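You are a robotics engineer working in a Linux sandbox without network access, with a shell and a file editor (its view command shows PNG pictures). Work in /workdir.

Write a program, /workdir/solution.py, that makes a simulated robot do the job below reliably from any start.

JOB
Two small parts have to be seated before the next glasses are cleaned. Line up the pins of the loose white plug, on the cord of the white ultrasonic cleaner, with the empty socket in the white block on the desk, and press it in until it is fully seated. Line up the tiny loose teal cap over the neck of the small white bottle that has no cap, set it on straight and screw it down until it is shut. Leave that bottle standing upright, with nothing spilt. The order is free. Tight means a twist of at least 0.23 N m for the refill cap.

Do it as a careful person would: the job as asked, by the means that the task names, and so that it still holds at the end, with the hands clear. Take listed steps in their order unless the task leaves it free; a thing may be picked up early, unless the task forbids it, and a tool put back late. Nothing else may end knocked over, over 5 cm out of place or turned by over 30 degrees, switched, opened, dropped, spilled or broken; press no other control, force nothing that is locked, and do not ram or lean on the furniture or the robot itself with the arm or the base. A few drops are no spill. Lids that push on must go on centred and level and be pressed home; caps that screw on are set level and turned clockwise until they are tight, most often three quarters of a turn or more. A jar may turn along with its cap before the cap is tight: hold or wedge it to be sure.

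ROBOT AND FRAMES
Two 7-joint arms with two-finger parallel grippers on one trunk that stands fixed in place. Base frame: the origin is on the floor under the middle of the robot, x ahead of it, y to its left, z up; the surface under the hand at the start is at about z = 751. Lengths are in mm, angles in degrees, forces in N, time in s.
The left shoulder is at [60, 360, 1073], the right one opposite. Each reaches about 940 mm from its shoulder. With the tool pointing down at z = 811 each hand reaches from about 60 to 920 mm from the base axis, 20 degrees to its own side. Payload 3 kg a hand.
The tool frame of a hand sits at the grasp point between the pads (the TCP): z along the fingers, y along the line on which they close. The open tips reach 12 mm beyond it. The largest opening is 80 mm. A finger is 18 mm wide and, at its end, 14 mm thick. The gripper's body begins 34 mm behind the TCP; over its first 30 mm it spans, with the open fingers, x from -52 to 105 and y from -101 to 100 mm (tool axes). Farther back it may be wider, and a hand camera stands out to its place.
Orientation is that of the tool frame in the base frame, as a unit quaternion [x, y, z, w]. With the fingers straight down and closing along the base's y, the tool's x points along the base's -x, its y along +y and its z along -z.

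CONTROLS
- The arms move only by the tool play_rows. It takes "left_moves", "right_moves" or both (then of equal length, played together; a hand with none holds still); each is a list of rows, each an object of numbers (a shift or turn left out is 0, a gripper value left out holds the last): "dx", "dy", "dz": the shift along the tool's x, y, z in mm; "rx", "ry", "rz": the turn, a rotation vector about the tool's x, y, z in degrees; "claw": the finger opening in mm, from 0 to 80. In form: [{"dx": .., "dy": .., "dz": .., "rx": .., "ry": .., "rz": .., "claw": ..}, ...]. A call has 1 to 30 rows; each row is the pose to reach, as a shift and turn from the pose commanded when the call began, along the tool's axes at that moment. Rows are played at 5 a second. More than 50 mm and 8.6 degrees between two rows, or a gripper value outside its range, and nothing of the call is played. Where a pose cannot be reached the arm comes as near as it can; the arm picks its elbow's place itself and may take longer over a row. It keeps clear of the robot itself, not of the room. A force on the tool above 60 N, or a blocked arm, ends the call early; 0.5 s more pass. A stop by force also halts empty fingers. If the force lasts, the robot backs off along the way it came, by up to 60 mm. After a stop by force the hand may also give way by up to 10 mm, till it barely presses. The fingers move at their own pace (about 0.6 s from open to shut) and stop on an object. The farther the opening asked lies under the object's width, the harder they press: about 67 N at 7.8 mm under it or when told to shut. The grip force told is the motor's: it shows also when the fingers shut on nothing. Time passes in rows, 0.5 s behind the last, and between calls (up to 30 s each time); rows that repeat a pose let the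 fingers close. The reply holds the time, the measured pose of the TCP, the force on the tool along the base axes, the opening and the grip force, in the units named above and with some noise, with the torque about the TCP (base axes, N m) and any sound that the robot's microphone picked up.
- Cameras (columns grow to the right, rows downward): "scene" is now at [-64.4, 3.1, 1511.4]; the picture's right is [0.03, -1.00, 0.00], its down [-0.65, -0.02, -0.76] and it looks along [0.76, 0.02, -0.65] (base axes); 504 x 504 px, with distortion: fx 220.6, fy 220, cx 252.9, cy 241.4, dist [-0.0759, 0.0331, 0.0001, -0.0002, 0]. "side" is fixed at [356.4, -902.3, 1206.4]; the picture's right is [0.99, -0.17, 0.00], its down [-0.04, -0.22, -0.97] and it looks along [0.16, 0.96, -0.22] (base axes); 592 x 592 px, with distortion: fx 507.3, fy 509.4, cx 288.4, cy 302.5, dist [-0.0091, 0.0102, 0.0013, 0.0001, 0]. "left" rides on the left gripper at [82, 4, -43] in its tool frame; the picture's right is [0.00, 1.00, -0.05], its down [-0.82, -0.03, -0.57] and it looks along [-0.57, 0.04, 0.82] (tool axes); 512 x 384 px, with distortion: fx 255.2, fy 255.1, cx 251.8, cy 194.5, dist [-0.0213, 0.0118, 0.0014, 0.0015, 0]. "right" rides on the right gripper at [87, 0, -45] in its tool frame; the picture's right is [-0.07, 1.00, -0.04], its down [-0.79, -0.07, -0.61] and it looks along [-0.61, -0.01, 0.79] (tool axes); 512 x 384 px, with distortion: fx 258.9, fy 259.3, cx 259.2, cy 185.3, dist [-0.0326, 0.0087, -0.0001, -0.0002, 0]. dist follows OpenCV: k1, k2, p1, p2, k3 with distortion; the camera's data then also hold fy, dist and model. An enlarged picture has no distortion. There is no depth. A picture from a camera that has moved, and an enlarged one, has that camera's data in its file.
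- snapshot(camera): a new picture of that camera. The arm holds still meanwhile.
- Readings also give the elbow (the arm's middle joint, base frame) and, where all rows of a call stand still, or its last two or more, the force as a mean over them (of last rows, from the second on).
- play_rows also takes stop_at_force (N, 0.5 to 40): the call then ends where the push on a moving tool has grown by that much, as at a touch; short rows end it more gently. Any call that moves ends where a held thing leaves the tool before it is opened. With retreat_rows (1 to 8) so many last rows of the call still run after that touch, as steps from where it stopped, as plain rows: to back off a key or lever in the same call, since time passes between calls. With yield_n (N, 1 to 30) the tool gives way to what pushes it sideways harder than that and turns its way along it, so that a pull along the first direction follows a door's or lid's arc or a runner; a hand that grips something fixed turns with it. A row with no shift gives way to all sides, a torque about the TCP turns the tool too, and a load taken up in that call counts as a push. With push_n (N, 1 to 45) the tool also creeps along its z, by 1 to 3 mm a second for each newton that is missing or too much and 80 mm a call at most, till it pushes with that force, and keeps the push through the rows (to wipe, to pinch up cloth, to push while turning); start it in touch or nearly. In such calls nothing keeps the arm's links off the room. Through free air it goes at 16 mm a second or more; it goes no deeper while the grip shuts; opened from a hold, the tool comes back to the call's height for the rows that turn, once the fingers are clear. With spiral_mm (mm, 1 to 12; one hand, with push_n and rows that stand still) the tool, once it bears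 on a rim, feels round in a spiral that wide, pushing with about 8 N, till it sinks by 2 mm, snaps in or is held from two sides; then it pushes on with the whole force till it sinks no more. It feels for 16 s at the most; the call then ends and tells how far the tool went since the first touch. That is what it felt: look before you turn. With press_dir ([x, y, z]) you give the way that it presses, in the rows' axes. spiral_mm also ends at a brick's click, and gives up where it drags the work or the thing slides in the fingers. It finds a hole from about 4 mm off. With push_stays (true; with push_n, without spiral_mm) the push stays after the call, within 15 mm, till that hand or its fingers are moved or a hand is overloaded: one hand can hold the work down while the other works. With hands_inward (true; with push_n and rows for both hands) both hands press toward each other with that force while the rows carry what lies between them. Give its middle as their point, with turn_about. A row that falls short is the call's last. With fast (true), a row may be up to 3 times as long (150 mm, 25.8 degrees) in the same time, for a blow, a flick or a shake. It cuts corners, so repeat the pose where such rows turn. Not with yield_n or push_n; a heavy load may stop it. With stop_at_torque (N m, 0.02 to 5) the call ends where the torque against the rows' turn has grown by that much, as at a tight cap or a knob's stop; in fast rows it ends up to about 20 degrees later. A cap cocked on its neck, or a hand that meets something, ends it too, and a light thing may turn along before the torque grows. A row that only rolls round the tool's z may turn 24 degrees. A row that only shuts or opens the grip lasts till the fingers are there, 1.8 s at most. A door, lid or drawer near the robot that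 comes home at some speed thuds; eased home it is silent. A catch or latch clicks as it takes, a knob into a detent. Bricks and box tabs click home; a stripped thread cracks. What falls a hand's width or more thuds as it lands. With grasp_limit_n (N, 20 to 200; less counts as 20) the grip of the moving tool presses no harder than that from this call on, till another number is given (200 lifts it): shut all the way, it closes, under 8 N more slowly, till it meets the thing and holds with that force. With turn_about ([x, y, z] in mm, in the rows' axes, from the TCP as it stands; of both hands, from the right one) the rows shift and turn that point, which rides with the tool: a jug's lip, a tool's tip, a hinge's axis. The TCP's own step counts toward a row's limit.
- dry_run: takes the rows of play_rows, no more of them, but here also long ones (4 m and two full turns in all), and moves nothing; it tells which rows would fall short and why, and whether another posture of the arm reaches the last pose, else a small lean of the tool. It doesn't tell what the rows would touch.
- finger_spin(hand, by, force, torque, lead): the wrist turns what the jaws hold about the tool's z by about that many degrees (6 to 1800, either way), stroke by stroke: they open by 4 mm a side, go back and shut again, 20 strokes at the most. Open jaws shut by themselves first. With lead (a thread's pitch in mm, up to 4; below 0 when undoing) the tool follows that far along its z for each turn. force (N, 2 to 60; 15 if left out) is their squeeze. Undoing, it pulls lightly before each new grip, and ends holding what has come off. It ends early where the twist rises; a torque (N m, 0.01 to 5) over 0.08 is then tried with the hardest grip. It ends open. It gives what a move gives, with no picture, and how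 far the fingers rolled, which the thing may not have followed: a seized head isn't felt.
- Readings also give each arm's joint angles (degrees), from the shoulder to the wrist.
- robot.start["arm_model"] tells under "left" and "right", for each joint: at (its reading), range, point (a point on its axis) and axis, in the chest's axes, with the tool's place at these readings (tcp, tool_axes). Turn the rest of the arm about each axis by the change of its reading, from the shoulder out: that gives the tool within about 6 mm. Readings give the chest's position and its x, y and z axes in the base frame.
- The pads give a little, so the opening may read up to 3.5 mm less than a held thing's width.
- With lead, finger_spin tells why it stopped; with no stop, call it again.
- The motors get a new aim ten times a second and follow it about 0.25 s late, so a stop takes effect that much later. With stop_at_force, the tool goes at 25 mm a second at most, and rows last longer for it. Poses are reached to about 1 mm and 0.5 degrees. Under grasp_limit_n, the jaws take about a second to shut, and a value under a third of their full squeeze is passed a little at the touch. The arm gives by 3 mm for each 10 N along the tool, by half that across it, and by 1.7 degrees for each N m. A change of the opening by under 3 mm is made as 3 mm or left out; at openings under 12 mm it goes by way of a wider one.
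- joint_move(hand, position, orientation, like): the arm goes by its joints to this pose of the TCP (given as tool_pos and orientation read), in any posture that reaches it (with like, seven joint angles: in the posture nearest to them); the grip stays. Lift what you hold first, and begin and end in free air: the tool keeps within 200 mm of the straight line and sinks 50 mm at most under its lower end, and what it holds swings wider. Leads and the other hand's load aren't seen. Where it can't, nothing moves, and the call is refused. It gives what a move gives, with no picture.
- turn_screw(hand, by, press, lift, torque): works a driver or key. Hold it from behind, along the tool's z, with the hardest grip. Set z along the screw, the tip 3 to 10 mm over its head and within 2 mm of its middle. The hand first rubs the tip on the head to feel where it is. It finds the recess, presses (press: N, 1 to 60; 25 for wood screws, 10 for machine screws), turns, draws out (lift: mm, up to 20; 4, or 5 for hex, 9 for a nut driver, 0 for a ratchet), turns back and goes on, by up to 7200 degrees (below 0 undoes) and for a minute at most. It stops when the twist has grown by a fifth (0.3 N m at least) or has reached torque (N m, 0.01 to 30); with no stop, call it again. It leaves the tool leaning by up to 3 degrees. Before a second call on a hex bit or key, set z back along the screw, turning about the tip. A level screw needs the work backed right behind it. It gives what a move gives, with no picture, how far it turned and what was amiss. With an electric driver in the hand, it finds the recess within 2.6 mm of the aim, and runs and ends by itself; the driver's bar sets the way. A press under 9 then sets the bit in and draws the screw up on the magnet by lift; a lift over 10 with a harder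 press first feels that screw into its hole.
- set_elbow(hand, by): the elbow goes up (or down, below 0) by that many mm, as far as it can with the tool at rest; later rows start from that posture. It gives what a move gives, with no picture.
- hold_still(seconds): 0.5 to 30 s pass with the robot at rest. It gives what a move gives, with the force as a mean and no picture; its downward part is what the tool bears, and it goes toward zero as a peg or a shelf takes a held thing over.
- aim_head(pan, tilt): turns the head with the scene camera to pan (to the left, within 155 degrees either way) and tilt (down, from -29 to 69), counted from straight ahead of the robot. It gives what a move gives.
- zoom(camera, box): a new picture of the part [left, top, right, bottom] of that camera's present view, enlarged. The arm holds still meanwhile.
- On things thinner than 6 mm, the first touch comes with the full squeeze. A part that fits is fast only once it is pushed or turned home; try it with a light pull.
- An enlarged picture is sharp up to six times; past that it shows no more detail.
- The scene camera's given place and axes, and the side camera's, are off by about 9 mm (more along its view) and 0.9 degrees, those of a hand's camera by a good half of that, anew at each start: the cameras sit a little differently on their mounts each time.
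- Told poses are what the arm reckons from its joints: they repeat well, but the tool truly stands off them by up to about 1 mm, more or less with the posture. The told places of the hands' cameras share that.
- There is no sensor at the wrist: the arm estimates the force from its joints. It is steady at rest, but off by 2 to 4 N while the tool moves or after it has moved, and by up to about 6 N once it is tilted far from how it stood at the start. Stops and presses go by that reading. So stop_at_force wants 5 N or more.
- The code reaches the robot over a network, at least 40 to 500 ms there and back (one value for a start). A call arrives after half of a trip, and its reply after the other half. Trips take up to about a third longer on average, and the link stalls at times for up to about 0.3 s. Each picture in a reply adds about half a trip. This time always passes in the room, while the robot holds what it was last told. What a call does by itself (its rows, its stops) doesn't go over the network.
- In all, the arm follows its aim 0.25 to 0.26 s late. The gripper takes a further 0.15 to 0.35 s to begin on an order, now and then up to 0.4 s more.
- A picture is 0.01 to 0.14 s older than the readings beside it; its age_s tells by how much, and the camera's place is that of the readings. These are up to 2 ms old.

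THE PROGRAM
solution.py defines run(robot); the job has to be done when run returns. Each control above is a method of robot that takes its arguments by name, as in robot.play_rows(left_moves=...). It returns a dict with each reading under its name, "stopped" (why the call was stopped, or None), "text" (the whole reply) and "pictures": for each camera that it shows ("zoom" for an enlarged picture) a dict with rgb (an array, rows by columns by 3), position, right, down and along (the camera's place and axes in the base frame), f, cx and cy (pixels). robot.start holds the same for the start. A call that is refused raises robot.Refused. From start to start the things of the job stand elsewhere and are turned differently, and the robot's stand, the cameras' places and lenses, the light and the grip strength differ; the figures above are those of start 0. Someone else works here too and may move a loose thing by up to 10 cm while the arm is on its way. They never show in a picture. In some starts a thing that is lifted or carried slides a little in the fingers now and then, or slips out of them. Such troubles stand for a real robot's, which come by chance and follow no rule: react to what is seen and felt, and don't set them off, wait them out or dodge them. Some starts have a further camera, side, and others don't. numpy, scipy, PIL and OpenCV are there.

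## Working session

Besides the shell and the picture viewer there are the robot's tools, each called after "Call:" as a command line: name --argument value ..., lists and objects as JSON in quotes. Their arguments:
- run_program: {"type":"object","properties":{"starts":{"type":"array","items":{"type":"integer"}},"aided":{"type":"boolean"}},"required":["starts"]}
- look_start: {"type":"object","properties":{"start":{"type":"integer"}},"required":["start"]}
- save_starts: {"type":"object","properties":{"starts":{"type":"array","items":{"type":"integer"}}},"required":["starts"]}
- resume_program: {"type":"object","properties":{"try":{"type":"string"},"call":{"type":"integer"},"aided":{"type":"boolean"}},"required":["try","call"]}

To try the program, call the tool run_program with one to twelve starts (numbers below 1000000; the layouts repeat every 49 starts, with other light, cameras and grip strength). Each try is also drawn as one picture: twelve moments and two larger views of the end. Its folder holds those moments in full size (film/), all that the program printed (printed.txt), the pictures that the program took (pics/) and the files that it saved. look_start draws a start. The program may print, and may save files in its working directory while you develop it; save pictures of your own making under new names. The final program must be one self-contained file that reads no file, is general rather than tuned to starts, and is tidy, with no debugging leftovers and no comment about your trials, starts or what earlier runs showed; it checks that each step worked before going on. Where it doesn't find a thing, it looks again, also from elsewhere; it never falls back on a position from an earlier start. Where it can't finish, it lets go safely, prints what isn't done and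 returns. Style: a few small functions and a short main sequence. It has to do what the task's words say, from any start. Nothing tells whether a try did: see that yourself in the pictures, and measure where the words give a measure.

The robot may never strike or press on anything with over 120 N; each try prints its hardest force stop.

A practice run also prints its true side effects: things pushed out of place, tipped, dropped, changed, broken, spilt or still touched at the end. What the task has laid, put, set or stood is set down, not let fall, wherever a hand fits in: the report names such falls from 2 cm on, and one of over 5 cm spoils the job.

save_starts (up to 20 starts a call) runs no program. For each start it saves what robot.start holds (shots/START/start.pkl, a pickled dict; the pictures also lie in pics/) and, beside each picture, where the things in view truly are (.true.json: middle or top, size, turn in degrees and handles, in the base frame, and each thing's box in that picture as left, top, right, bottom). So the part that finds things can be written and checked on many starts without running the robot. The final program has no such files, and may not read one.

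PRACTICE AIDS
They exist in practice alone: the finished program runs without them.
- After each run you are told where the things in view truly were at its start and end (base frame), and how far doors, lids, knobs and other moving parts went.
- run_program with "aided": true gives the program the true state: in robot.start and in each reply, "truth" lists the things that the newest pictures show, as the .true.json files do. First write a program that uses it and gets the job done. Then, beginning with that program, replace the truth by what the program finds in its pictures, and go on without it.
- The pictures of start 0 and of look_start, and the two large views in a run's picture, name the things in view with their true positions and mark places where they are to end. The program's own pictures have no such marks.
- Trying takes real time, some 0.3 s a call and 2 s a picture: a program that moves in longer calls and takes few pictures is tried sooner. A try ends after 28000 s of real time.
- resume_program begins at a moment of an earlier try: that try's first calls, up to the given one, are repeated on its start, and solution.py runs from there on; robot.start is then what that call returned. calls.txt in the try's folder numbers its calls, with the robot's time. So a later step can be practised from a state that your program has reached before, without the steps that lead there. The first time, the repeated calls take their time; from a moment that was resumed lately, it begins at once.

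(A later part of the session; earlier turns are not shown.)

```bash
cd /workdir && cat src/d_view.py src/e_fit.py src/f_find.py
```

```text
# ---------------------------------------------------------------- pictures

class View:
    """A picture with its camera."""

    def __init__(self, picture, correction=np.eye(4)):
        self.rgb = cv2.GaussianBlur(np.asarray(picture["rgb"], np.float32), (0, 0), 1)
        axes = np.array([picture[name] for name in ("right", "down", "along")]).T
        self.pose = pose(picture["position"], turn_of(axes)) @ correction
        self.focal, self.middle = picture["f"], np.array([picture["cx"], picture["cy"]])
        self.size = np.array(self.rgb.shape[1::-1])
        self.tones = 3 * self.rgb - 2 * self.rgb.mean(2, keepdims=True)

    def project(self, points):
        local = apply(inverse(self.pose), points)
        return self.middle + self.focal * local[..., :2] / local[..., 2:]

    def rays(self, pixels):
        return unit(np.insert(pixels - self.middle, 2, self.focal, -1)) @ self.pose[:3, :3].T

    def on_level(self, pixels, height):
        eye, rays = self.pose[:3, 3], self.rays(pixels)
        return eye + rays * (height - eye[2]) / rays[..., 2:]

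    def scale(self, point):
        """Pixels to the mm at that point."""
        return self.focal / apply(inverse(self.pose), point)[..., 2]

    def disc(self, height, width):
        """A filter kernel of that width in mm, for things at that height in the middle of the picture."""
        size = int(width * self.scale(self.on_level(self.size / 2, height))) | 1
        return cv2.getStructuringElement(cv2.MORPH_ELLIPSE, (size, size))


def circle(radius, height=0.0):
    angles = np.linspace(0, 2 * np.pi, 48, endpoint=False)
    return np.c_[radius * np.cos(angles), radius * np.sin(angles), np.full(48, height)]


def sample(image, pixels):
    return cv2.remap(image, pixels.astype(np.float32), None, cv2.INTER_LINEAR, borderMode=cv2.BORDER_REPLICATE)


def find_holes(view, height):
    """Pixels of the socket's left and right hole: a pair of black dots on a wide, light ground."""
    grey = view.rgb.mean(2)
    ground = cv2.morphologyEx(grey, cv2.MORPH_CLOSE, view.disc(height, 10))
    dark = 0.65 - grey / (ground + 1)
    labels, count = ndimage.label(dark > 0)
    dots = np.reshape(ndimage.center_of_mass(dark, labels, range(1, count + 1)), (-1, 2))[:, ::-1]
    places = view.on_level(dots, height)
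    best, found = 0.45, None
    for pair in np.argwhere(length(places[:, None] - places - (0, 19, 0)) < 6):
        around = places[pair].mean(0) + np.r_[circle(3), circle(19)][:, ::-1]
        light = sample(grey, view.project(around[None]))
        contrast = (light.min() - sample(grey, dots[None, pair]).max()) / (light.max() + 10)
        if contrast > best:
            best, found = contrast, dots[pair]
    return found


def calibrate(sights, desk):
    """From sights of the holes (camera, view, pixels): the desk frame and how each camera really sits."""
    spreads = {"scene": [5, 5, 11, 0.6, 0.6, 0.6], "left": [3, 3, 7, 0.3, 0.3, 0.3], "right": [3, 3, 7, 0.3, 0.3, 0.3]}

    def unpack(x):
        errors = x[4:].reshape(3, 6) * list(spreads.values())
        return desk @ pose(x[:3], x[3] * UP), dict(zip(spreads, pose(errors[:, :3], errors[:, 3:])))

    def misses(x):
        frame, corrections = unpack(x)
        holes, found = apply(frame, [(0, 9.5, 80), (0, -9.5, 80)]), [x[4:]]
        for camera, view, pixels in sights:
            local = apply(inverse(view.pose @ corrections[camera]), holes)
            a, b = (pixels - view.middle) * local[:, 2:] / view.focal - local[:, :2]
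            found += [(a + b) / 0.8, (a - b) * view.scale(holes[0]) / 0.15]
        return np.concatenate(found)

    calibrate.n = len(sights)  # DEBUG
    return unpack(least_squares(misses, np.zeros(22), loss="soft_l1", f_scale=2).x)


# ---------------------------------------------------------------- shapes and their outlines

def turned(*profile):
    """Points of a body of revolution, from pairs of radius and height."""
    return np.concatenate([circle(*ring) for ring in profile])


def rounded_box(size, radius):
    ball = unit(np.array(list(itertools.product((-1, -0.4, -0.01, 0.01, 0.4, 1), repeat=3))))
    return np.sign(ball) * (np.array(size) / 2 - radius) + radius * ball


# A shape is a list of convex parts. The origin is under the cap and the bottle, and in the plug's middle.
CAP = [turned((12.2, 0), (12.2, 14), (11.4, 15.2))]
BOTTLE = [turned((19.5, 0), (22.1, 2.6), (22.1, 75.5), (19, 84.3), (9.7, 91)), turned((9.7, 90), (9.7, 104))]
PLUG = [rounded_box((35, 39, 23), 4), apply(pose(2 * UP, (90, 0, 0)), turned((5.2, 18.5), (5.2, 34))),
        *(turned((2.3, -11), (2.3, -29), (1.1, -31)) + (x, 0, 0) for x in (-9.5, 9.5))]


def outline(shape, place, view):
    """Points on the shape's silhouette, their pixels, and the outward directions there in the picture."""
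    points, normals, hulls = [], [], []
    for part in shape:
        part = apply(place, part)
        ring = cv2.convexHull(view.project(part).astype(np.float32), returnPoints=False)[:, 0]
        corners = part[np.r_[ring, ring[0]]]
        pixels = view.project(corners)
        sides = np.diff(pixels, axis=0)
        outward = unit(sides[:, ::-1] * (1, -1))
        run = np.r_[0, length(sides).cumsum()]
        stops = np.arange(0, run[-1], view.scale(place[:3, 3]))
        points.append(np.array([np.interp(stops, run, values) for values in corners.T]).T)
        normals.append(outward[np.searchsorted(run, stops, "right") - 1])
        hulls.append((outward, (outward * pixels[1:]).sum(1)))
    points, normals = np.concatenate(points), np.concatenate(normals)
    pixels = view.project(points)
    shown = ((pixels > 5) & (pixels < view.size - 5)).all(1)
    for outward, levels in hulls:
        shown &= (pixels @ outward.T - levels).max(1) > -0.1
    return points[shown], pixels[shown], normals[shown]


def edges(shape, place, view, reach):
    """For each outline point: how a change of pose moves it, the way to the nearby edge, its blur and its strength."""
    points, pixels, normals = outline(shape, place, view)
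    if not len(points):
        return np.zeros((0, 9))
    ways, scale = np.linspace(-reach, reach, 31), view.scale(points)[:, None]
    line = pixels[:, None] + (ways * scale)[..., None] * normals[:, None]
    ahead, behind = (sample(view.tones, line + side * normals[:, None]) for side in (1.5, -1.5))
    change = length(ahead - behind) / (length(ahead + behind).mean(1, keepdims=True) + 100)
    odds = (change * np.exp(-(ways / reach) ** 2) + 1e-4) ** 4
    odds /= odds.sum(1, keepdims=True)
    way = odds @ ways
    rays = view.rays(pixels) @ view.pose[:3, :3]
    across = np.c_[normals, -(normals * rays[:, :2]).sum(1) / rays[:, 2]] @ view.pose[:3, :3].T @ place[:3, :3]
    swing = np.radians(np.cross(apply(inverse(place), points), across))
    return np.c_[across, swing, way, odds @ ways ** 2 - way ** 2, np.tanh(change.max(1) / 0.04) ** 2]


def fit(shape, place, views, freedom, reaches=(8, 6, 4, 3, 2, 1.5, 1, 1, 0.7)):
    """Move the shape till its outline lies on edges. Gives the share of it that does, and the pose.

    freedom tells how far it may shift along and turn about each of its axes in one round.
    """
    for reach in reaches:
        found = np.concatenate([edges(shape, place, view, reach) for view in views])
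        J, (way, blur, strength) = found[:, :6] * freedom, found[:, 6:].T
        weighted = J.T * strength / (blur + way ** 2 + (reach / 3) ** 2) / 5
        step = np.linalg.solve(weighted @ J + np.eye(6), weighted @ way) * freedom
        place = place @ pose(step[:3], step[3:])
    return Fit((strength * (abs(way) < reach / 2)).sum() / (len(way) + 1), place)


def best_fit(fits):
    return max(fits, key=lambda found: found.share)


def standouts(view, feet, colour, radius, height):
    """The three of these feet on which a cylinder of that size best stands out by its colour."""
    signal = np.log(view.rgb + 25) @ np.float32(colour)
    away = unit((feet - view.pose[:3, 3]) * (1, 1, 0))[:, None]
    axis, across = feet[:, None] + np.outer(np.linspace(0, height, 8), UP), np.cross(away, UP)

    def contrast(points, outward):
        inside, outside = (sample(signal, view.project(points + r * outward)) for r in (radius - 5, radius + 5))
        return np.tanh((inside - outside) / 0.15)

    sides = np.minimum(contrast(axis, across), contrast(axis, -across))
    votes = np.c_[sides, contrast(axis[:, :1], -away), contrast(axis[:, -1:], away)].sum(1)
    for _ in range(3):
        best = feet[votes.argmax()]
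        votes[length(feet - best) < 50] = -np.inf
        yield best


# ---------------------------------------------------------------- finding things

def survey(cell):
    """Find the socket, and with it the desk frame and the true seats of the cameras."""
    for arm in cell.arms:
        arm.move(arm.rest)
    height = 751 + 80
    for pan, y in ((0, -170), (-20, -400), (10, 100)):
        cell.turn_head(pan, 45)
        view = cell.view((870, y, height), 260)
        holes = find_holes(view, height)
        if holes is not None:
            break
    else:
        raise Failed("the socket was not found")
    sights = [("scene", view, holes)]
    cell.room.desk = pose(view.on_level(holes, height).mean(0) - 80 * UP)
    cell.room.boxes["unknown"] = [(-620, -80, 0), (-220, 600, 110)]
    for arm in (cell.right, cell.left):
        for side, slope, distance, roll in ((180, 35, 400, 180), (180, 22, 250, 180), (205, 35, 260, 260),
                                            (155, 35, 260, 100), (180, 45, 230, 20)):
            target = cell.room.at(0, 0, 80)
            if arm.aim(target, side, slope, distance, (roll, roll - 30, roll + 30)):
                view = arm.view(target, 70)
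                holes = find_holes(view, target[2])
                if holes is not None:
                    sights.append((arm.side, view, holes))
                    cell.room.desk, corrections = calibrate(sights, cell.room.desk)
        arm.park()
        if sum(sight[0] == arm.side for sight in sights) < 2:
            raise Failed("the socket could not be seen from near by")
    cell.corrections = corrections
    cell.turn_head(0, 45)


def spots(cell, low, high, *looks):
    """Where a thing may stand in a part of the desk, with the camera that shows it: the head's, then a hand's."""
    feet = apply(cell.room.desk, np.mgrid[low[0]:high[0]:4, low[1]:high[1]:4, :1].reshape(3, -1).T)
    cell.park()
    for camera, side in ((cell, None), (cell.right, 250), (cell.right, 130)):
        if side is None or camera.aim(feet.mean(0), side, 60, 480):
            for foot in standouts(camera.view(feet.mean(0), (high[1] - low[1]) / 2), feet, *looks):
                yield camera, foot


def measure(camera, shape, foot, rise=4):
    """The fit of an upright thing that stands near that point; rise is how far its height may be off."""
    height = shape[-1][:, 2].max()
    view = camera.view(foot + height / 2 * UP, 35 + height / 2.5)
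    place = fit(shape, pose(foot), [view], (8, 8, 0, 0, 0, 0), (18, 14, 10, 7, 5)).place
    return fit(shape, place, [view], (4, 4, rise, 0, 0, 0), (4, 3, 2, 1.5, 1.5, 1.2, 1.2, 1.2))


def find_bottle(cell):
    """The foot of the bottle that stands in front of the cleaner, and whether the cap is on it."""
    for name in ("unknown", "bottle"):
        cell.room.boxes.pop(name, None)
    for camera, foot in spots(cell, (-630, -100), (-210, 610), WHITE, 22, 76):
        share, place = measure(camera, BOTTLE, foot, rise=0)
        if share > 0.65:
            foot = place[:3, 3]
            cell.room.note_bottle(foot)
            view = camera.view(foot + 90 * UP, 60)
            top, body = np.log(sample(view.rgb, view.project(foot + np.outer((104, 50), UP))[None])[0] + 25) @ TEAL
            return foot, top - body > 0.15
    raise Failed("no standing bottle was found")


def fit_cap(views, middle):
    """The pose of the loose cap, whichever way up it lies. Its open end shows a rim around a hollow."""
    guesses = [pose(middle, spin * UP) @ pose(turn=(tip, 0, 0)) for spin, tip in ((0, 0), (0, 90), (60, 90), (120, 90))]
    share, cap = best_fit(fit(CAP, guess @ pose(-7.6 * UP), views, (5, 5, 5, 10, 10, 0), (14, 10, 7, 5, 4, 3, 2, 1.5, 1.5, 1.5))
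                          for guess in guesses)
    ends = (cap, cap @ pose(15.2 * UP, (180, 0, 0)))
    view, k = min(itertools.product(views, (0, 1)), key=lambda pair: unit(pair[0].pose[:3, 3] - middle) @ ends[pair[1]][:3, 2])
    rings = sample(view.rgb[..., 1], view.project(apply(ends[k], [circle(radius) for radius in (7, 9.5, 10.5, 11.5)])))
    fit_cap.hollow = np.median(rings[0] / rings.max(0))  # DEBUG
    return Fit(share, ends[k] if np.median(rings[0] / rings.max(0)) < 0.87 else ends[1 - k])


def find_cap(cell):
    arm = cell.right
    for _, foot in spots(cell, (-630, -200), (-100, 610), TEAL, 12, 15):
        place = foot + 9 * UP
        views = [arm.view(place, 40) for side in (235, 180, 125) if arm.aim(place, side, 45, 260)]
        if len(views) > 1:
            share, cap = fit_cap(views, place)
            if share > 0.7:
                return cap
    raise Failed("the cap was not found")


def confirm(arm, shape, foot, slack):
    """The exact foot of a thing, by a look from the hand just before it is touched."""
    share, place = measure(arm, shape, foot)
    if share < 0.6 or length(place[:3, 3] - foot) > slack:
        raise Failed("a thing is no longer where it was seen")
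    return place[:3, 3]


def whiteness(view):
    """A picture in which the plug and its cord stand out from the mat, its print and the desk."""
    return np.log(view.rgb + 0.4 * view.rgb.mean()) @ np.float32((0.55, 1, -0.55))


def cord_votes(view, height, hidden):
    """For each pixel, from -1 to 1, how much it looks like a part of the cord or may hide one."""
    vote = np.tanh(cv2.morphologyEx(whiteness(view), cv2.MORPH_TOPHAT, view.disc(height, 16)) / 0.12 - 0.8)
    for part in hidden:
        cv2.fillConvexPoly(vote, cv2.convexHull(np.int32(view.project(part))), 0.5)
    vote[[0, -1]] = vote[:, [0, -1]] = 0
    return vote


def trace_cord(room, views, plug=None):
    """The cord's course from the plug, or else from the cleaner, by a beam search in steps of 10 mm."""
    outlet = room.at(*CORD_OUTLET)
    if plug is None:
        cords, hidden = RNG.normal(outlet, (10, 10, 2), (800, 1, 3)) + [(-3, 9, 0), (0, 0, 0)], []
    else:
        cords, hidden = apply(plug, [[(0, -24, 2), (0, -34, 2)]]), [apply(plug, PLUG[0] * 1.1)]
    votes, scores = [cord_votes(view, room.desk[2, 3] + 50, hidden) for view in views], np.zeros(len(cords))
    for rest in range(CORD_LENGTH, 0, -10):
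        parents = RNG.integers(len(cords), size=30000)
        last = unit(cords[parents, -1] - cords[parents, -2])
        ahead = unit(RNG.normal(last, 0.35))
        points = cords[parents, -1:] + ahead[:, None] * [[3.3], [6.7], [10]]
        tips, height = points[:, -1], points[:, -1, 2] - room.desk[2, 3]
        scores = scores[parents] - 3 * length(ahead - last) ** 2 - np.maximum(-height, height / 300)
        scores -= 4 * room.at_block(tips)
        if hidden:
            scores -= np.maximum(0, length(tips - outlet) - rest - 50) + np.maximum(0, 19 - length(tips - plug[:3, 3]))
        for vote, view in zip(votes, views):
            pixels = view.project(cords)
            fresh = (length(pixels[:, :-3] - pixels[:, -1:]) > 7 * view.scale(cords[:, -1:])).all(1)
            scores += np.minimum(sample(vote, view.project(points)).min(1), fresh[parents]) * 4 / len(views)
        order = np.argsort(-scores)
        keep = order[np.sort(np.unique(tips[order] // 4 @ (1, 1e3, 1e6), return_index=True)[1])[:800]]
        cords, scores = np.concatenate([cords[parents[keep]], tips[keep, None]], 1), scores[keep]
    trace_cord.score = scores[0]  # DEBUG
    return ndimage.gaussian_filter1d(ndimage.zoom(cords[0], (3, 1), order=1), 2, axis=0, mode="nearest")


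def spot_plug(room, views):
    """About where the plug is: the white lump to which the cord leads from the cleaner."""
    end = trace_cord(room, views)[-4]
    places = RNG.normal((*end[:2], room.desk[2, 3] + 25), (40, 40, 5), (9000, 3))
    votes = -(length(places - end) / 130) ** 2 - room.at_block(places)
    for view in views:
        rings = (view.project(places[:, None] + circle(radius) @ view.pose[:3, :3].T) for radius in (9, 36))
        inside, around = (np.sort(sample(whiteness(view), ring)) for ring in rings)
        votes += np.tanh((inside[:, 16] - around[:, 32]) / 0.2) / len(views)
    return places[votes.argmax()]


def fit_plug(room, views, middle):
    """The pose of the plug that lies near that point, whichever way round."""
    def rated(guess):
        share, place = fit(PLUG, guess, views, (5, 5, 5, 10, 10, 10), (6, 5, 4, 3, 2, 1.5, 1.2))
        lowest = apply(place, np.concatenate(PLUG))[:, 2].min() - room.desk[2, 3] - 1
        return Fit(share + place[2, 2] / 50 - max(0, abs(lowest) - 4) / 60, place)

    if len(views) < 2:
        raise Failed("the plug could not be seen from two sides")
    guesses = pose(RNG.normal(middle, 4, (50, 3)), RNG.normal(0, 90, (50, 3)))
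    best = best_fit(fit(PLUG[:1], guess, views, (5, 5, 5, 12, 12, 12), (16, 12, 10, 8, 6, 5, 4, 3, 3)) for guess in guesses)
    flips = pose(turn=Rotation.create_group("O").as_rotvec(degrees=True))
    for changes in (flips, pose(RNG.normal(0, 2, (16, 3)), RNG.normal(0, 12, (16, 3))), flips):
        best = best_fit(rated(guess) for guess in (best.place, *best.place @ changes))
    fit_plug.last = best  # DEBUG
    if best.share < 0.7:
        raise Failed("the plug was not found")
    return best.place


def find_plug(cell):
    """The pose of the loose plug, and the course of its cord from there."""
    arm, room = cell.right, cell.room
    cell.park()
    middle, swing = room.at(-130, 150, 40), RNG.normal(0, 30 * cell.variety)
    near, wide = [], [cell.view(middle, 240)]
    wide += [arm.view(middle, 220) for side in (135, 240) if arm.aim(middle, side + swing, 40, 430)]
    place = spot_plug(room, wide)
    for side, slope in ((250, 45), (190, 75), (185, 40), (125, 50)):
        if arm.aim(place, side + swing, slope, 300):
            near.append(arm.view(place, 70))
            wide.append(arm.view((2 * place + room.at(*CORD_OUTLET)) / 3, 200))
    plug = fit_plug(room, near, spot_plug(room, wide))
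    return plug, trace_cord(room, wide, plug)
```

```bash
cd /workdir && cat src/g_cap.py; cat dev/aid.py dev/t3.py dev/t9.py dev/mk.sh dev/mkr.sh dev/tidy.sh dev/s3.py dev/a.py dev/pa.sh dev/ed.py
```

```text
# ---------------------------------------------------------------- the cap

def hook(arm, held, mouth, heading, turn):
    """Catch the neck with one side of the cap's rim, level the cap and lower it; tells whether it sank on."""
    def at(out, depth, tilt):
        rim = pose(mouth, heading * UP) @ pose((10.3 + out, 0, -depth), (0, tilt, 0))
        return rim @ pose((-10.3, 0, 0), (turn - heading) * UP) @ inverse(held)

    def sunk():
        return mouth[2] - (arm.tool @ held)[2, 3]

    arm.settle(at(2.8, -6, 18))
    path = ((2.8, -2, 18), (2.8, 2, 18), (2.8, 2, 18), (0, 2, 18), (-1.5, 2, 18), (-2.2, 2.3, 12), (-2.8, 2.6, 6),
            (-3.3, 3, 0), (-3.3, 3, 0))
    before = arm.read("wrist_force")[2]
    arm.play([inverse(arm.tool) @ at(*step) for step in path])
    if arm.read("wrist_force")[2] - before < 6:
        arm.move(at(-2, 13, 0), 2, stop_at_force=7)
    if 1.3 < sunk() < 6:
        arm.move(at(-2, 13, 0), 2, stop_at_force=10)
    return sunk() > 4


def seat_cap(arm, held, bottle, heading):
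    """Set the held cap on the neck, each new try at a slightly different turn. A bottle that comes up with it is capped."""
    home = bottle
    arm.carry([tool_pose(bottle + 150 * UP, heading)])
    for turn in (0, 10, -10, 5, -5, 15, 2, 12, -8, 7, -3, -13):
        bottle = confirm(arm, BOTTLE, bottle, 25)
        cap = arm.tool @ held
        cap = fit(CAP, cap, [arm.view(cap[:3, 3], 30)], (0.1, 0.3, 3, 0, 0.5, 0), (6, 4, 3, 2, 1.5, 1)).place
        held = inverse(arm.tool) @ cap
        towards_home = heading if (bottle - home) @ arm.tool[:3, 0] > -6 else heading + 180
        if hook(arm, held, bottle + 104 * UP, towards_home, turn):
            return
        arm.carry([tool_pose(bottle + 150 * UP, heading)])
        if measure(arm, BOTTLE, bottle + 34 * UP, rise=0.3).share > 0.7:
            return arm.put_down([tool_pose(bottle + 105 * UP, heading)])
    raise Failed("the cap did not go on the neck")


def set_cap(plan, cap, bottle):
    """Pick the upright cap up and set it on the bottle."""
    _, arm, route, _ = begin([plan])
    heading = heading_of(route[0])
    arm.grip(50)
    arm.approach(tool_pose(confirm(arm, CAP, cap, 25) + 60 * UP, heading))
    grasp = tool_pose(confirm(arm, CAP, cap, 25) + 16 * UP, heading)
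    arm.approach(grasp)
    try:
        arm.take(24.4)
        arm.carry([shifted(grasp, 125 * UP)])
        seat_cap(arm, inverse(tool_pose(16 * UP, heading)), bottle, heading)
    except Failed:
        if arm.holds():
            arm.put_down([shifted(arm.tool, 25 * UP), shifted(grasp, 125 * UP), grasp])
        raise
    finally:
        arm.withdraw(50, 110)


def rearrange_cap(cell, cap, bottle):
    """Move the cap to an open spot and, unless it is upright, tip it about a quarter turn towards that."""
    middle, axis = apply(cap, 7.6 * UP), cap[:3, 2]
    middle[2] = max(apply(cap, CAP[0])[:, 2].min(), cell.room.desk[2, 3]) + 17.5
    headings = range(0, 360, 20) if abs(axis[2]) > 0.7 else [bearing(axis)]
    moves = [(h + a, lean, lean) for h in headings for a in (0, 180) for lean in (0, 30, 45)]
    if axis[2] < 0.7:
        moves += [move for h in headings for low in (-28, -23, -18) for move in ((h, low, 48), (h + 180, 48, low))]
    places = [cell.room.at(-400, y, 17.5) for y in range(-80, 300, 40)]
    place = min((p for p in places if length(p - bottle) > 190), key=lambda p: length(p - middle))
    routes, merits = [], []
    for (heading, first, last), swing in itertools.product(moves, (0, 70, -70, 140, -140)):
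        pick, put = tool_pose(middle, heading, first), tool_pose(place, heading + swing, last)
        routes.append([shifted(T, z * UP) for T, z in ((pick, 110), (pick, 0), (pick, 20), (put, 20), (put, 0))])
        merits.append(abs(last - first) / 10 - abs(swing) / 200)
    _, arm, route, _ = begin([arm.choose(routes, 50, merits, margin=12) for arm in cell.arms])
    arm.grip(50)
    try:
        arm.approach(route[1])
        arm.take(24.4)
        arm.put_down(route[2:])
    finally:
        arm.grip(50)
        arm.move(shifted(arm.tool, 110 * UP), 20)


def put_cap_on(cell, bottle):
    """Bring the cap to where it can be taken from above, if need be, and set it on the bottle."""
    for _ in range(6):
        cap = find_cap(cell)
        cell.park()
        foot = cap[:3, 3]
        stops = ((foot, 130, 0), (foot, 16, 0), (foot, 130, 0), (bottle, 150, 0), (bottle, 122, 18), (bottle, 122, -18))
        routes = [[tool_pose(p + z * UP, heading, lean) for p, z, lean in stops] for heading in range(0, 360, 20)]
        plan = cap[2, 2] > 0.9 and best_plan(arm.choose(routes, 50, margin=20, least=6) for arm in cell.arms)
        if plan:
            return set_cap(plan, foot, bottle)
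        rearrange_cap(cell, cap, bottle)
    raise Failed("the cap could not be turned upright")


def plan_screwing(cell, bottle):
    """Plans for one hand to hold the bottle from the side and the other to turn the cap from across it."""
    holds = []
    for arm, heading in itertools.product(cell.arms, range(0, 360, 15)):
        grips = [tool_pose(bottle + z * UP, heading, lean) @ pose((0, 0, -3)) for lean, z in ((84, 62), (78, 57), (70, 50))]
        plan = arm.choose([[g @ pose((50, 0, -80)), g @ pose((10, 0, -55)), g] for g in grips], 70, margin=15, skip=["bottle"])
        holds += [plan] if plan else []
    options = list(itertools.product((50, 62), (245, 225, 205, 185, 165), (60, 30)))
    pairs = []
    for hold in sorted(holds, key=lambda plan: -plan.worth):
        routes = []
        for lean, across, stroke in options:
            turn = [tool_pose(bottle + 108 * UP, heading_of(hold.route[0]) + across - a, lean) for a in (0, stroke)]
            routes.append([turn[0] @ pose((0, 0, -60)), *turn])
        beside = hold.postures[-1]
        turn = hold.arm.other.choose(routes, 40, [o[2] / 50 for o in options], 20, skip=["bottle"], beside=beside)
        pairs += [(hold, turn)] if turn else []
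        if len(pairs) == 8:
            break
    if not pairs:
        raise Failed("there is no room for both hands at the bottle")
    return max(pairs, key=lambda pair: pair[0].worth + pair[1].worth)


def stroke(arm, turns, squeeze, enough):
    """Turn the cap by each of the turns till the twist is enough, and let go. Gives the twist that it bore."""
    def twist():
        return -arm.other.read("ft_torque")[2]

    arm.grip(0, squeeze)
    down, start = -arm.tool[2, :3], twist()
    for turn in turns:
        steps = [pose(turn=down * a) for a in np.linspace(0, turn, int(turn / 7) + 2)[1:]]
        arm.play(steps, **(dict(push_n=6, press_dir=down.tolist()) if turn > 5 else {}))
        if twist() - start > enough:
            break
    loaded = twist()
    arm.grip(40)
    return min(loaded - start, loaded - twist())


def screw_cap(cell, seen):
    """Hold the bottle and turn the cap down till it has borne the twist twice."""
    hold, turn = plan_screwing(cell, seen)
    holder, arm = hold.arm, turn.arm
    sweep = length(turn_of(inverse(turn.route[1]) @ turn.route[2]))
    with contextlib.ExitStack() as afterwards:
        holder.grip(70)
        holder.travel(hold.postures[0])
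        holder.move(shifted(hold.route[1], confirm(holder, BOTTLE, seen, 25) - seen), 15)
        afterwards.callback(holder.move, hold.route[0], 15)
        bottle = confirm(holder, BOTTLE, seen, 25)
        holder.approach(shifted(hold.route[2], bottle - seen))
        afterwards.callback(holder.withdraw, 70, 50)
        holder.take(43, 45)
        arm.grip(40)
        arm.travel(turn.postures[0])
        afterwards.callback(arm.park)
        grasp = shifted(turn.route[1], confirm(arm, CAP, bottle + 96 * UP, 9) - seen - 95 * UP)
        arm.approach(grasp)
        afterwards.callback(arm.withdraw, 40, 60)
        for _ in range(int(900 / sweep)):
            if stroke(arm, [sweep], 22, 1) > 0.1:
                arm.settle(grasp)
                if all(stroke(arm, [1] * 10, 45, 0.4) > 0.3 for _ in range(2)):
                    return
            grasp = shifted(grasp, -sweep / 180 * UP)
            arm.settle(grasp)
    raise Failed("the cap did not become tight")


def shut_bottle(cell):
    bottle, capped = find_bottle(cell)
    if not capped:
        put_cap_on(cell, bottle)
        bottle, capped = find_bottle(cell)
    if not capped:
        raise Failed("the cap is not on the bottle")
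    screw_cap(cell, bottle)


import pickle, time, traceback
np.set_printoptions(precision=2,suppress=True,linewidth=220)
LOG=open('log.txt','w'); CALLS=open('long.txt','w'); DATA={}; CELL=[]; DEPTH=[0]
def log(*a):
    print(*a,file=LOG,flush=True); print(*a,file=CALLS,flush=True)
def tr(cell=None): return {k:v[-1] for k,v in DATA.get('truth',{}).items()}
def brief(x):
    if isinstance(x,Fit): return 'Fit(%.2f %s)'%(x.share,brief(x.place))
    if isinstance(x,Plan): return 'Plan(%.2f %s %s %s)'%(x.worth,x.arm.side,x.postures[0].round(),brief(x.route[-1]))
    if isinstance(x,np.ndarray) and x.shape==(4,4): return '%s z%s h%.0f'%(x[:3,3].round(1),x[:3,2].round(2),heading_of(x))
    if isinstance(x,np.ndarray) and x.size>12: return 'arr%s'%(x.shape,)
    if isinstance(x,tuple): return ' | '.join(map(brief,x))
    if isinstance(x,float): return '%.2f'%x
    return str(x)
def show(arm,tag,names=()):
    o=arm.cell.state;T=tr();h=arm.side
    log(tag,o['time'],o[h+'_tool_pos'],'F',o[h+'_wrist_force'],'gap',o[h+'_finger_gap'],*[(T[n]['centre'],T[n]['yaw'],T[n]['tilt']) for n in names if n in T])
def pack(v): return dict(rgb=cv2.imencode('.png',v.raw)[1],position=v.pose[:3,3],right=v.pose[:3,0],down=v.pose[:3,1],along=v.pose[:3,2],f=v.focal,cx=v.middle[0],cy=v.middle[1])
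def dump(): pickle.dump(DATA,open('data.pkl','wb'))
class Spy:
    def __init__(s,r): s.r=r; s.start=r.start; s.Refused=r.Refused; s.note(r.start); s.n=0
    def note(s,o):
        for t in o.get('truth',[]):
            if t['name']=='refill cap' and t['centre'][1]>380 and t['centre'][2]>800: continue
            DATA.setdefault('truth',{}).setdefault(t['name'],[]).append(t)
        return o
    def __getattr__(s,n):
        def call(**k):
            s.n+=1
            try: o=s.note(getattr(s.r,n)(**k))
            except s.Refused as e:
                log('REFUSED',s.n,n,e,np.round(k.get('like',0)),np.round(k.get('position',0)),'from',CELL and 'hand' in k and CELL[0].state[k['hand']+'_joint angles']); raise
            h=k.get('hand') or ('left' if 'left_moves' in k else 'right' if 'right_moves' in k else None)
            if h:
                extra=[l[:200] for l in o['text'].split('\n') if not l.startswith(('left_','right_','chest','head','time','right joints','left joints','stops so far'))]
                line=('   #%d'%s.n,n[:5],h[0],o['time'],o[h+'_tool_pos'],'F',o[h+'_wrist_force'],'Tz',o['left_ft_torque'][2],o['right_ft_torque'][2],'gap',o[h+'_finger_gap'],o[h+'_grasp_force'],np.round(o[h+'_joint angles']),{a:b for a,b in k.items() if a in('push_n','stop_at_force','spiral_mm')} or '',extra or '')
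                (log if (extra and n=='play_rows' and 'stop_at_force' not in k) or (o['stopped'] and n!='play_rows') else lambda *a:print(*a,file=CALLS,flush=True))(*line)
            else: print('   #%d'%s.n,n,k.get('camera',''),file=CALLS)
            return o
        return call
_vi=View.__init__
def _v(s,p,*a): _vi(s,p,*a); s.raw=np.asarray(p['rgb'],np.uint8)
View.__init__=_v
_ci=Cell.__init__
def _c(s,r): _ci(s,Spy(r)); CELL[:]=[s]
Cell.__init__=_c
def trace(name,note=None,owner=None):
    f=getattr(owner,name) if owner else globals().get(name)
    if f is None: return
    def g(*a,**k):
        t=time.process_time()
        try: r=f(*a,**k)
        except Failed as e: log('#%d'%CELL[0].robot.n,name,'FAILED',e); raise
        log('#%d'%CELL[0].robot.n,name,brief(r) if r is not None else '',(note(r,*a,**k) or '') if note else '','(%.0fs)'%(time.process_time()-t) if time.process_time()-t>5 else ''); return r
    g.__name__=name
    setattr(owner,name,g) if owner else globals().__setitem__(name,g)
def store(tag,**k): DATA.setdefault(tag,[]).append(k)
def _sv(r,cell):
    DATA['desk']=cell.room.desk; DATA['corr']=cell.corrections
    return 'socket %s yaw %.1f '%(cell.room.at(11,0,80).round(1),turn_of(cell.room.desk)[2]-90)+' '.join(str(np.r_[c[:3,3],turn_of(c)].round(1)) for c in cell.corrections.values())+' n=%d'%calibrate.n
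trace('survey',_sv)
trace('measure',lambda r,c,s,f,**k:('cap' if s is CAP else 'bottle')+' '+getattr(c,'side','scene'))
trace('fit_plug',lambda r,room,v,c:store('fit_plug',views=[pack(x) for x in v],middle=c,r=tuple(fit_plug.last)) or 'share %.2f n%d sc %.0f'%(fit_plug.last.share,len(v),getattr(trace_cord,'score',0)))
trace('spot_plug',lambda r,room,v:store('cord' if len(v)>3 else 'cord0',views=[pack(x) for x in v],place=r,boxes=dict(room.boxes),score=trace_cord.score))
trace('find_plug',lambda r,cell:DATA['cord'][-1].update(plug=r[0],r=r[1]))
trace('hook',lambda r,arm,held,mouth,h,t:'held %s turn %d depth %.1f'%(brief(held),t,(arm.tool@held)[2,3]-mouth[2]))
trace('stroke',lambda r,arm,*a:'%s gap %s F %s'%(arm.tool[:3,3].round(1),a[1],arm.other.read('wrist_force')))
for n in ('set_cap','plan_screwing','screw_cap'): trace(n)
def attempt(f,*a):
    try: f(*a); return True
    except Failed as e: log('failed',e)
    except Exception: log(traceback.format_exc())
    finally: dump()
trace('fit_cap',lambda r,v,m:store('fit_cap',views=[pack(x) for x in v],middle=m,r=tuple(r),truth=tr().get('refill cap')) or 'hollow %.2f'%fit_cap.hollow)
def _pd(p,cell,plug,cord,*a):
    if not p: return 'NONE'
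    G=p.route[2]; sw=np.diff(np.unwrap([heading_of(T) for T in p.route],period=360)).sum()
    w=38; PLAY=14; up=len(p.route)>8 and (p.route[-1]@inverse(G)@plug)[2,1]<0; g=inverse(plug)@G
    return '{%s%s l%.0f r%.0f h%.1f a%.0f w%.0f}'%('SLV' if w<20 else 'side' if abs(G[:3,1]@plug[:3,0])>.7 else 'END','^'*int(up)+'H'*int(p.route[5][2,3]>950),np.degrees(np.arccos(-G[2,2])),np.degrees(np.arctan2(-g[0,2],-g[2,2])),hindrance(p.arm,G,cord,w+PLAY),(inverse(G)@p.route[1])[1,3],sw)
trace('plan_plugging',_pd); trace('plan_shifting',_pd); trace('plan_unhooking',_pd)
for n in ('rearrange_cap','plan_dragging','shift_plug','drag_plug','insert_plug','press_plug','socket_is_empty','find_bottle'): trace(n)
PN=['ultrasonic cleaner plug']
def resumed(robot,desk,corr):
    class R:
        start=dict(robot.start); Refused=robot.Refused
        def __getattr__(s,n): return getattr(robot,n)
    R.start['pictures']={}
    for c in ('scene','left','right'):
        o=robot.snapshot(camera=c); p=dict(R.start['pictures'],**o['pictures']); R.start.update(o); R.start['pictures']=p
    cell=Cell(R()); DATA['desk']=cell.room.desk=np.array(desk); DATA['corr']={k:np.array(v) for k,v in corr.items()}; cell.corrections={k:np.array(v) for k,v in corr.items()}
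    return cell
def finish(cell):
    if cell.room.desk is not None: cell.view(cell.room.at(-200,180,40),380)
    U=DATA.get('truth',{}).get('ultrasonic cleaner')
    if U: log('CLEANER moved',np.subtract(U[-1]['centre'],U[0]['centre']))
    log('END',cell.state['time']); dump()
    cell.do('aim_head',pan=120,tilt=0)
@contextlib.contextmanager
def watch(cell,plan,side=112,slope=25):
    """debug: the left camera watches every move of the right arm"""
    L=cell.left; rest=L.rest; mv=Arm.move
    def m(s,*a,**k):
        r=mv(s,*a,**k)
        if s is cell.right and length((s.tool-DATA.get('wl',0))[:3,3])>21:
            DATA['wl']=s.tool
            v=L.view((s.tool[:3,3]*3+cell.room.at(*CORD_OUTLET))/4,150); store('watch',view=pack(v),n=cell.robot.n); U=DATA['truth']['ultrasonic cleaner']
            log('   watch',cell.robot.n,apply(inverse(cell.room.desk),s.tool[:3,3]).round(),np.subtract(U[-1]['centre'],U[0]['centre']))
        return r
    if plan.arm is cell.right and L.aim(cell.room.at(-130,100,60),side,slope,560): L.rest=L.tool; Arm.move=m
    try: yield
    finally: Arm.move=mv; L.rest=rest
def run(robot):
    cell=Cell(robot)
    attempt(lambda: persist(survey,cell,2) and persist(plug_in,cell,3))
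    attempt(cell.park); finish(cell)
_run=run
def run(robot):
    attempt(_run,robot); cell=CELL[0]
    if cell.room.desk is not None: cell.view(cell.room.at(-400,200,40),380)
    T=tr()
    if T: log('NOTE CAP',np.subtract(T['refill cap']['centre'],T['refill bottle']['centre']),'PLUG',np.subtract(T[PN[0]]['centre'],T['socket']['centre']))
    finish(cell)
#!/bin/bash
# mk.sh test-file [src parts...]
cd /workdir; t=$1; cat src/[a-y]_*.py dev/aid.py $t > solution.py
#!/bin/bash
# mkr.sh test-file run-folder [index of the plug state]
cd /workdir; dev/mk.sh $1
python - $2 ${3:-0} >> solution.py <<'PY'
import sys,pickle
D=pickle.load(open(f'/workdir/runs/{sys.argv[1]}/data.pkl','rb'))
print('DESK=',D['desk'].tolist()); print('CORR=',{k:v.tolist() for k,v in D['corr'].items()})
if 'cord' in D:
    e=D['cord'][int(sys.argv[2])]; print('BOTTLE0=',[[float(x) for x in p] for p in e['boxes']['bottle']])
    if 'plug' in e: print('PLUG0=np.array(',e['plug'].tolist(),')'); print('CORD0=np.array(',e['r'].round(1).tolist(),')')
PY
#!/bin/bash
cd /workdir; cat src/[a-y]_*.py | grep -v '# DEBUG' > solution.py; python -m pyflakes solution.py 2>/dev/null; wc -l solution.py
# s3.py RUN...: one line per plug move, and top views of each state
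exec(open('/workdir/dev/ds.py').read())
import re
ims=[]; N=8
def top(P,c):
    im=np.full((230,200,3),40,np.uint8); im[-1]=im[:,-1]=128
    px=lambda p:np.c_[(320-p[:,1])/2,(80-p[:,0])/2].astype(np.int32)
    for n in ('cleaner','block','glasses','shelf'): cv2.rectangle(im,*map(tuple,px(np.array(Room().boxes[n]))),(90,90,90))
    for j,part in sorted(enumerate(PLUG),key=lambda a:apply(P,a[1])[:,2].mean()): cv2.fillConvexPoly(im,cv2.convexHull(px(apply(P,part))),(255,255,255) if j<2 else (200,100,255))
    for i in np.argsort(c[:,2]): cv2.circle(im,tuple(px(c)[i]),1,cv2.applyColorMap(np.uint8([[min(255,max(0,c[i,2]*2+30))]]),cv2.COLORMAP_JET)[0,0].tolist(),-1)
    return im
for r in runs(*sys.argv[1:]):
    D=load(r); out=r+':'; L=open(f'/workdir/runs/{r}/long.txt').read().split('\n'); gap=''
    for l in L:
        m=re.search(r' gap ([\d.]+) ',l)
        if m: gap=m[1]
        for pat,fmt in ((r'#(\d+) fit_plug .*z\[.* (\S+) *\].*share (\S+)','\n  #{} z{} fit {}'),(r'plan_(\w)\w+ Plan\((\S+) (\w)',' {}({}{})'),(r'plan_.*(\{.*\})','{}'),(r'heard: (snap|thud)',' *{}*'),(r'in hand (\S+)',' h{}'),(r'confirm plug (\S+)',' c{}'),(r'TROUBLE \S+ (.{0,24})',' !{} g'+gap),(r'(shift|drag|insert|press)_plug  ',' {}'),(r'^  (touch|spiral|in) ([-\d.]+) ',' {}{}'),(r'CLEANER moved (.*)','\n  cleaner {}'),(r'^(Traceback|REFUSED)',' {}'),(r'^NOTE (.*)',' {}')):
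            m=re.search(pat,l)
            if m: out+=fmt.format(*m.groups())
        m=re.search(r'unwinding (\S+)\.\d+ off (\S+) score (\S+)',l)
        if m and ' turn ' not in out.split('\n')[-1]: out+=' turn {} off {} sc {}'.format(*m.groups())
    print(out)
    row=[label(top(inverse(D['desk'])@e['plug'],apply(inverse(D['desk']),e['r'])),r[9:]+':%d'%i) for i,e in enumerate(D.get('cord',[])) if 'plug' in e][:N]
    ims+=row+[np.zeros((2,2),np.uint8)]*0
sheet(ims,N)
# a.py K | RUN:idx ... offline planner
exec(open('/workdir/dev/ds.py').read())
src=open('/workdir/dev/aid.py').read(); exec(src[src.index('def _pd'):src.index("trace('plan_plugging'")])
ks=sys.argv[1:] or sorted((f[17:-4] for f in glob.glob('/workdir/dev/cord[0-9]*.pkl')),key=int)
def desc(p,cord,plug):
    if not p: return 'NONE'
    a=p.arm; g,h=a.clearance(p.postures,44); i=int(np.minimum(g,h).argmin())
    return '%.1f %s %s [%d %s]'%(p.worth,a.side[0],_pd(p,0,plug,cord),i,why(a,p.postures[i],44,1))
def state(k):
    if ':' in k:
        r,i=k.split(':'); D=load(r); e=[e for e in D['cord'] if 'plug' in e][int(i)]; cell,T=fake(int(r.split('start')[1])%49)
        cell.room.desk=D['desk']; cell.room.boxes['bottle']=e['boxes']['bottle']; return cell,e['plug'],e['r']
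    cell,T=fake(int(k)); room=cell.room; room.note_bottle(np.array(T['refill bottle']['centre']))
    P,c=pickle.load(open(f'/workdir/dev/cord{k}.pkl','rb')); return cell,room.desk@P,apply(room.desk,c)
if __name__=='__main__':
  for k in ks:
    cell,plug,cord=state(k); room=cell.room
    t=time.time(); p=plan_plugging(cell,plug,cord); t1=time.time()-t
    out='%s roll %.0f D %s %.0fs'%(k,np.degrees(np.arctan2(-plug[2,0],plug[2,2])),desc(p,cord,plug),t1)
    if (not p or p.worth<0) and os.environ.get('S'):
        if os.environ['S']=='1': t=time.time(); p=plan_shifting(cell,plug,cord); out+=' | S %s %s %.0fs'%(desc(p,cord,plug),p and apply(inverse(room.desk),p.route[-2][:3,3]).round(),time.time()-t)
        if is_hooked(plug,cord): t=time.time(); out+=' | U %s %.0fs'%(desc(plan_unhooking(cell,plug,cord),cord,plug),time.time()-t)
    print(out,flush=True)
#!/bin/bash
export OMP_NUM_THREADS=1 OPENBLAS_NUM_THREADS=1; cd /workdir; n=$(( ($#+1)/2 ))
python dev/a.py "${@:1:$n}" > /tmp/o1 2>&1 & [ $# -gt 1 ] && python dev/a.py "${@:$((n+1))}" > /tmp/o2 2>&1; wait; cat /tmp/o1; [ $# -gt 1 ] && cat /tmp/o2
import re
def sub(f,a,b):
    f='/workdir/src/'+f if '/' not in f else f
    s=open(f).read(); assert s.count(a)==1,(f,a,s.count(a)); open(f,'w').write(s.replace(a,b))
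def func(f,name,new):
    f='/workdir/src/'+f if '/' not in f else f
    s=open(f).read(); i=s.index('def %s('%name); m=re.compile(r'\n\n\n(?=\S)|\n*\Z').search(s,i); open(f,'w').write(s[:i]+new.strip('\n')+s[m.start():])

def drop(f,name):
    f='/workdir/src/'+f; s=open(f).read(); i=s.index('def %s('%name); m=re.compile(r'\n\n\n(?=\S)').search(s,i); open(f,'w').write(s[:i]+s[m.end():])
```

```bash
cd /workdir && ls runs | tail -20; ls -la runs/068_start282; tail -30 runs/068_start282/log.txt; tail -8 runs/068_start282/calls.txt; cat runs/068_start282/printed.txt | tail; free -m; df -h /workdir
```

```text
063_start277
064_start263
064_start277
064_start282
064_start288
065_start263
065_start277
065_start282
065_start288
066_start263
066_start282
066_start288
067_start263
067_start282
067_start288
068_start260
068_start263
068_start277
068_start282
068_start288
total 7756
drwxr-xr-x   4 agent agent    4096 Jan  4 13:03 .
drwxr-xr-x 202 agent agent    4096 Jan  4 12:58 ..
-rw-r--r--   1 agent agent    3969 Jan  1  1970 calls.txt
-rw-r--r--   1 agent agent 6739830 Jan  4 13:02 data.pkl
drwxr-xr-x   2 agent agent    4096 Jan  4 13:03 film
-rw-r--r--   1 agent agent 1063677 Jan  1  1970 film.png
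-rw-r--r--   1 agent agent    1306 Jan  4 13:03 log.txt
-rw-r--r--   1 agent agent   20759 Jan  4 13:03 long.txt
drwxr-xr-x   2 agent agent    4096 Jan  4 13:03 pics
-rw-r--r--   1 agent agent      39 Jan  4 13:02 printed.txt
-rw-r--r--   1 agent agent   74575 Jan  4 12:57 solution.py
#58 survey  socket [ 825.7 -129.8  818.7] yaw -86.6 [ 0.8 -0.8 -6.4  0.3  0.4 -0.5] [ 3.1 -3.5  5.9 -0.   0.2 -0.2] [-0.9  6.   2.6  0.2 -0.1 -0. ] n=11 (7s)
#60 measure Fit(0.99 [431.5 180.8 738.7] z[0. 0. 1.] h180) bottle scene 
#61 find_bottle [431.48 180.77 738.7 ] | False  
#62 socket_is_empty True  
#74 spot_plug [569.33  40.05 763.66]  
#89 spot_plug [570.43  38.87 769.93]  
#89 fit_plug [577.6  36.1 767.3] z[-0.45  0.14  0.88] h78 share 0.93 n4 sc 93 
#89 find_plug [577.6  36.1 767.3] z[-0.45  0.14  0.88] h78 | arr(120, 3)  (12s)
#94 plan_plugging  NONE 
#94 plan_unhooking Plan(0.55 right [ -15.   34.   47.  126. -114.   21. -136.] [609.2 -57.4 836.7] z[ 0.03 -0.53 -0.85] h-46) {END l35 r24 h0.8 a0 w-124} 
  confirm plug 0.84 [ 1.39 -0.27  0.99] [ 0.93  3.84 -1.04]
  confirm plug 0.98 [1.93 0.35 0.38] [-0.11  4.99 -0.39]
#130 shift_plug   
#148 spot_plug [ 536.3  -101.34  765.3 ]  
#163 spot_plug [770.9  129.28 775.12]  
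#163 fit_plug FAILED the plug was not found
#163 find_plug FAILED the plug was not found
TROUBLE plug_in the plug was not found
#169 measure Fit(0.99 [431.6 180.8 738.7] z[0. 0. 1.] h180) bottle scene 
#170 find_bottle [431.55 180.83 738.7 ] | False  
#171 socket_is_empty True  
#183 spot_plug [703.28 216.44 773.09]  
#196 spot_plug [ 548.24 -102.18  770.41]  
189 266.9 s joint_move
190 268.4 s joint_move
191 269.8 s joint_move
192 269.9 s zoom
193 270.1 s zoom
194 272.4 s joint_move
195 272.5 s zoom
196 272.7 s zoom
plug_in, try 1: the plug was not found
               total        used        free      shared  buff/cache   available
Mem:            3984         341        3415          13         451        3642
Swap:              0           0           0
Filesystem      Size  Used Avail Use% Mounted on
/dev/vda        252G  6.4G   75G   8% /
```

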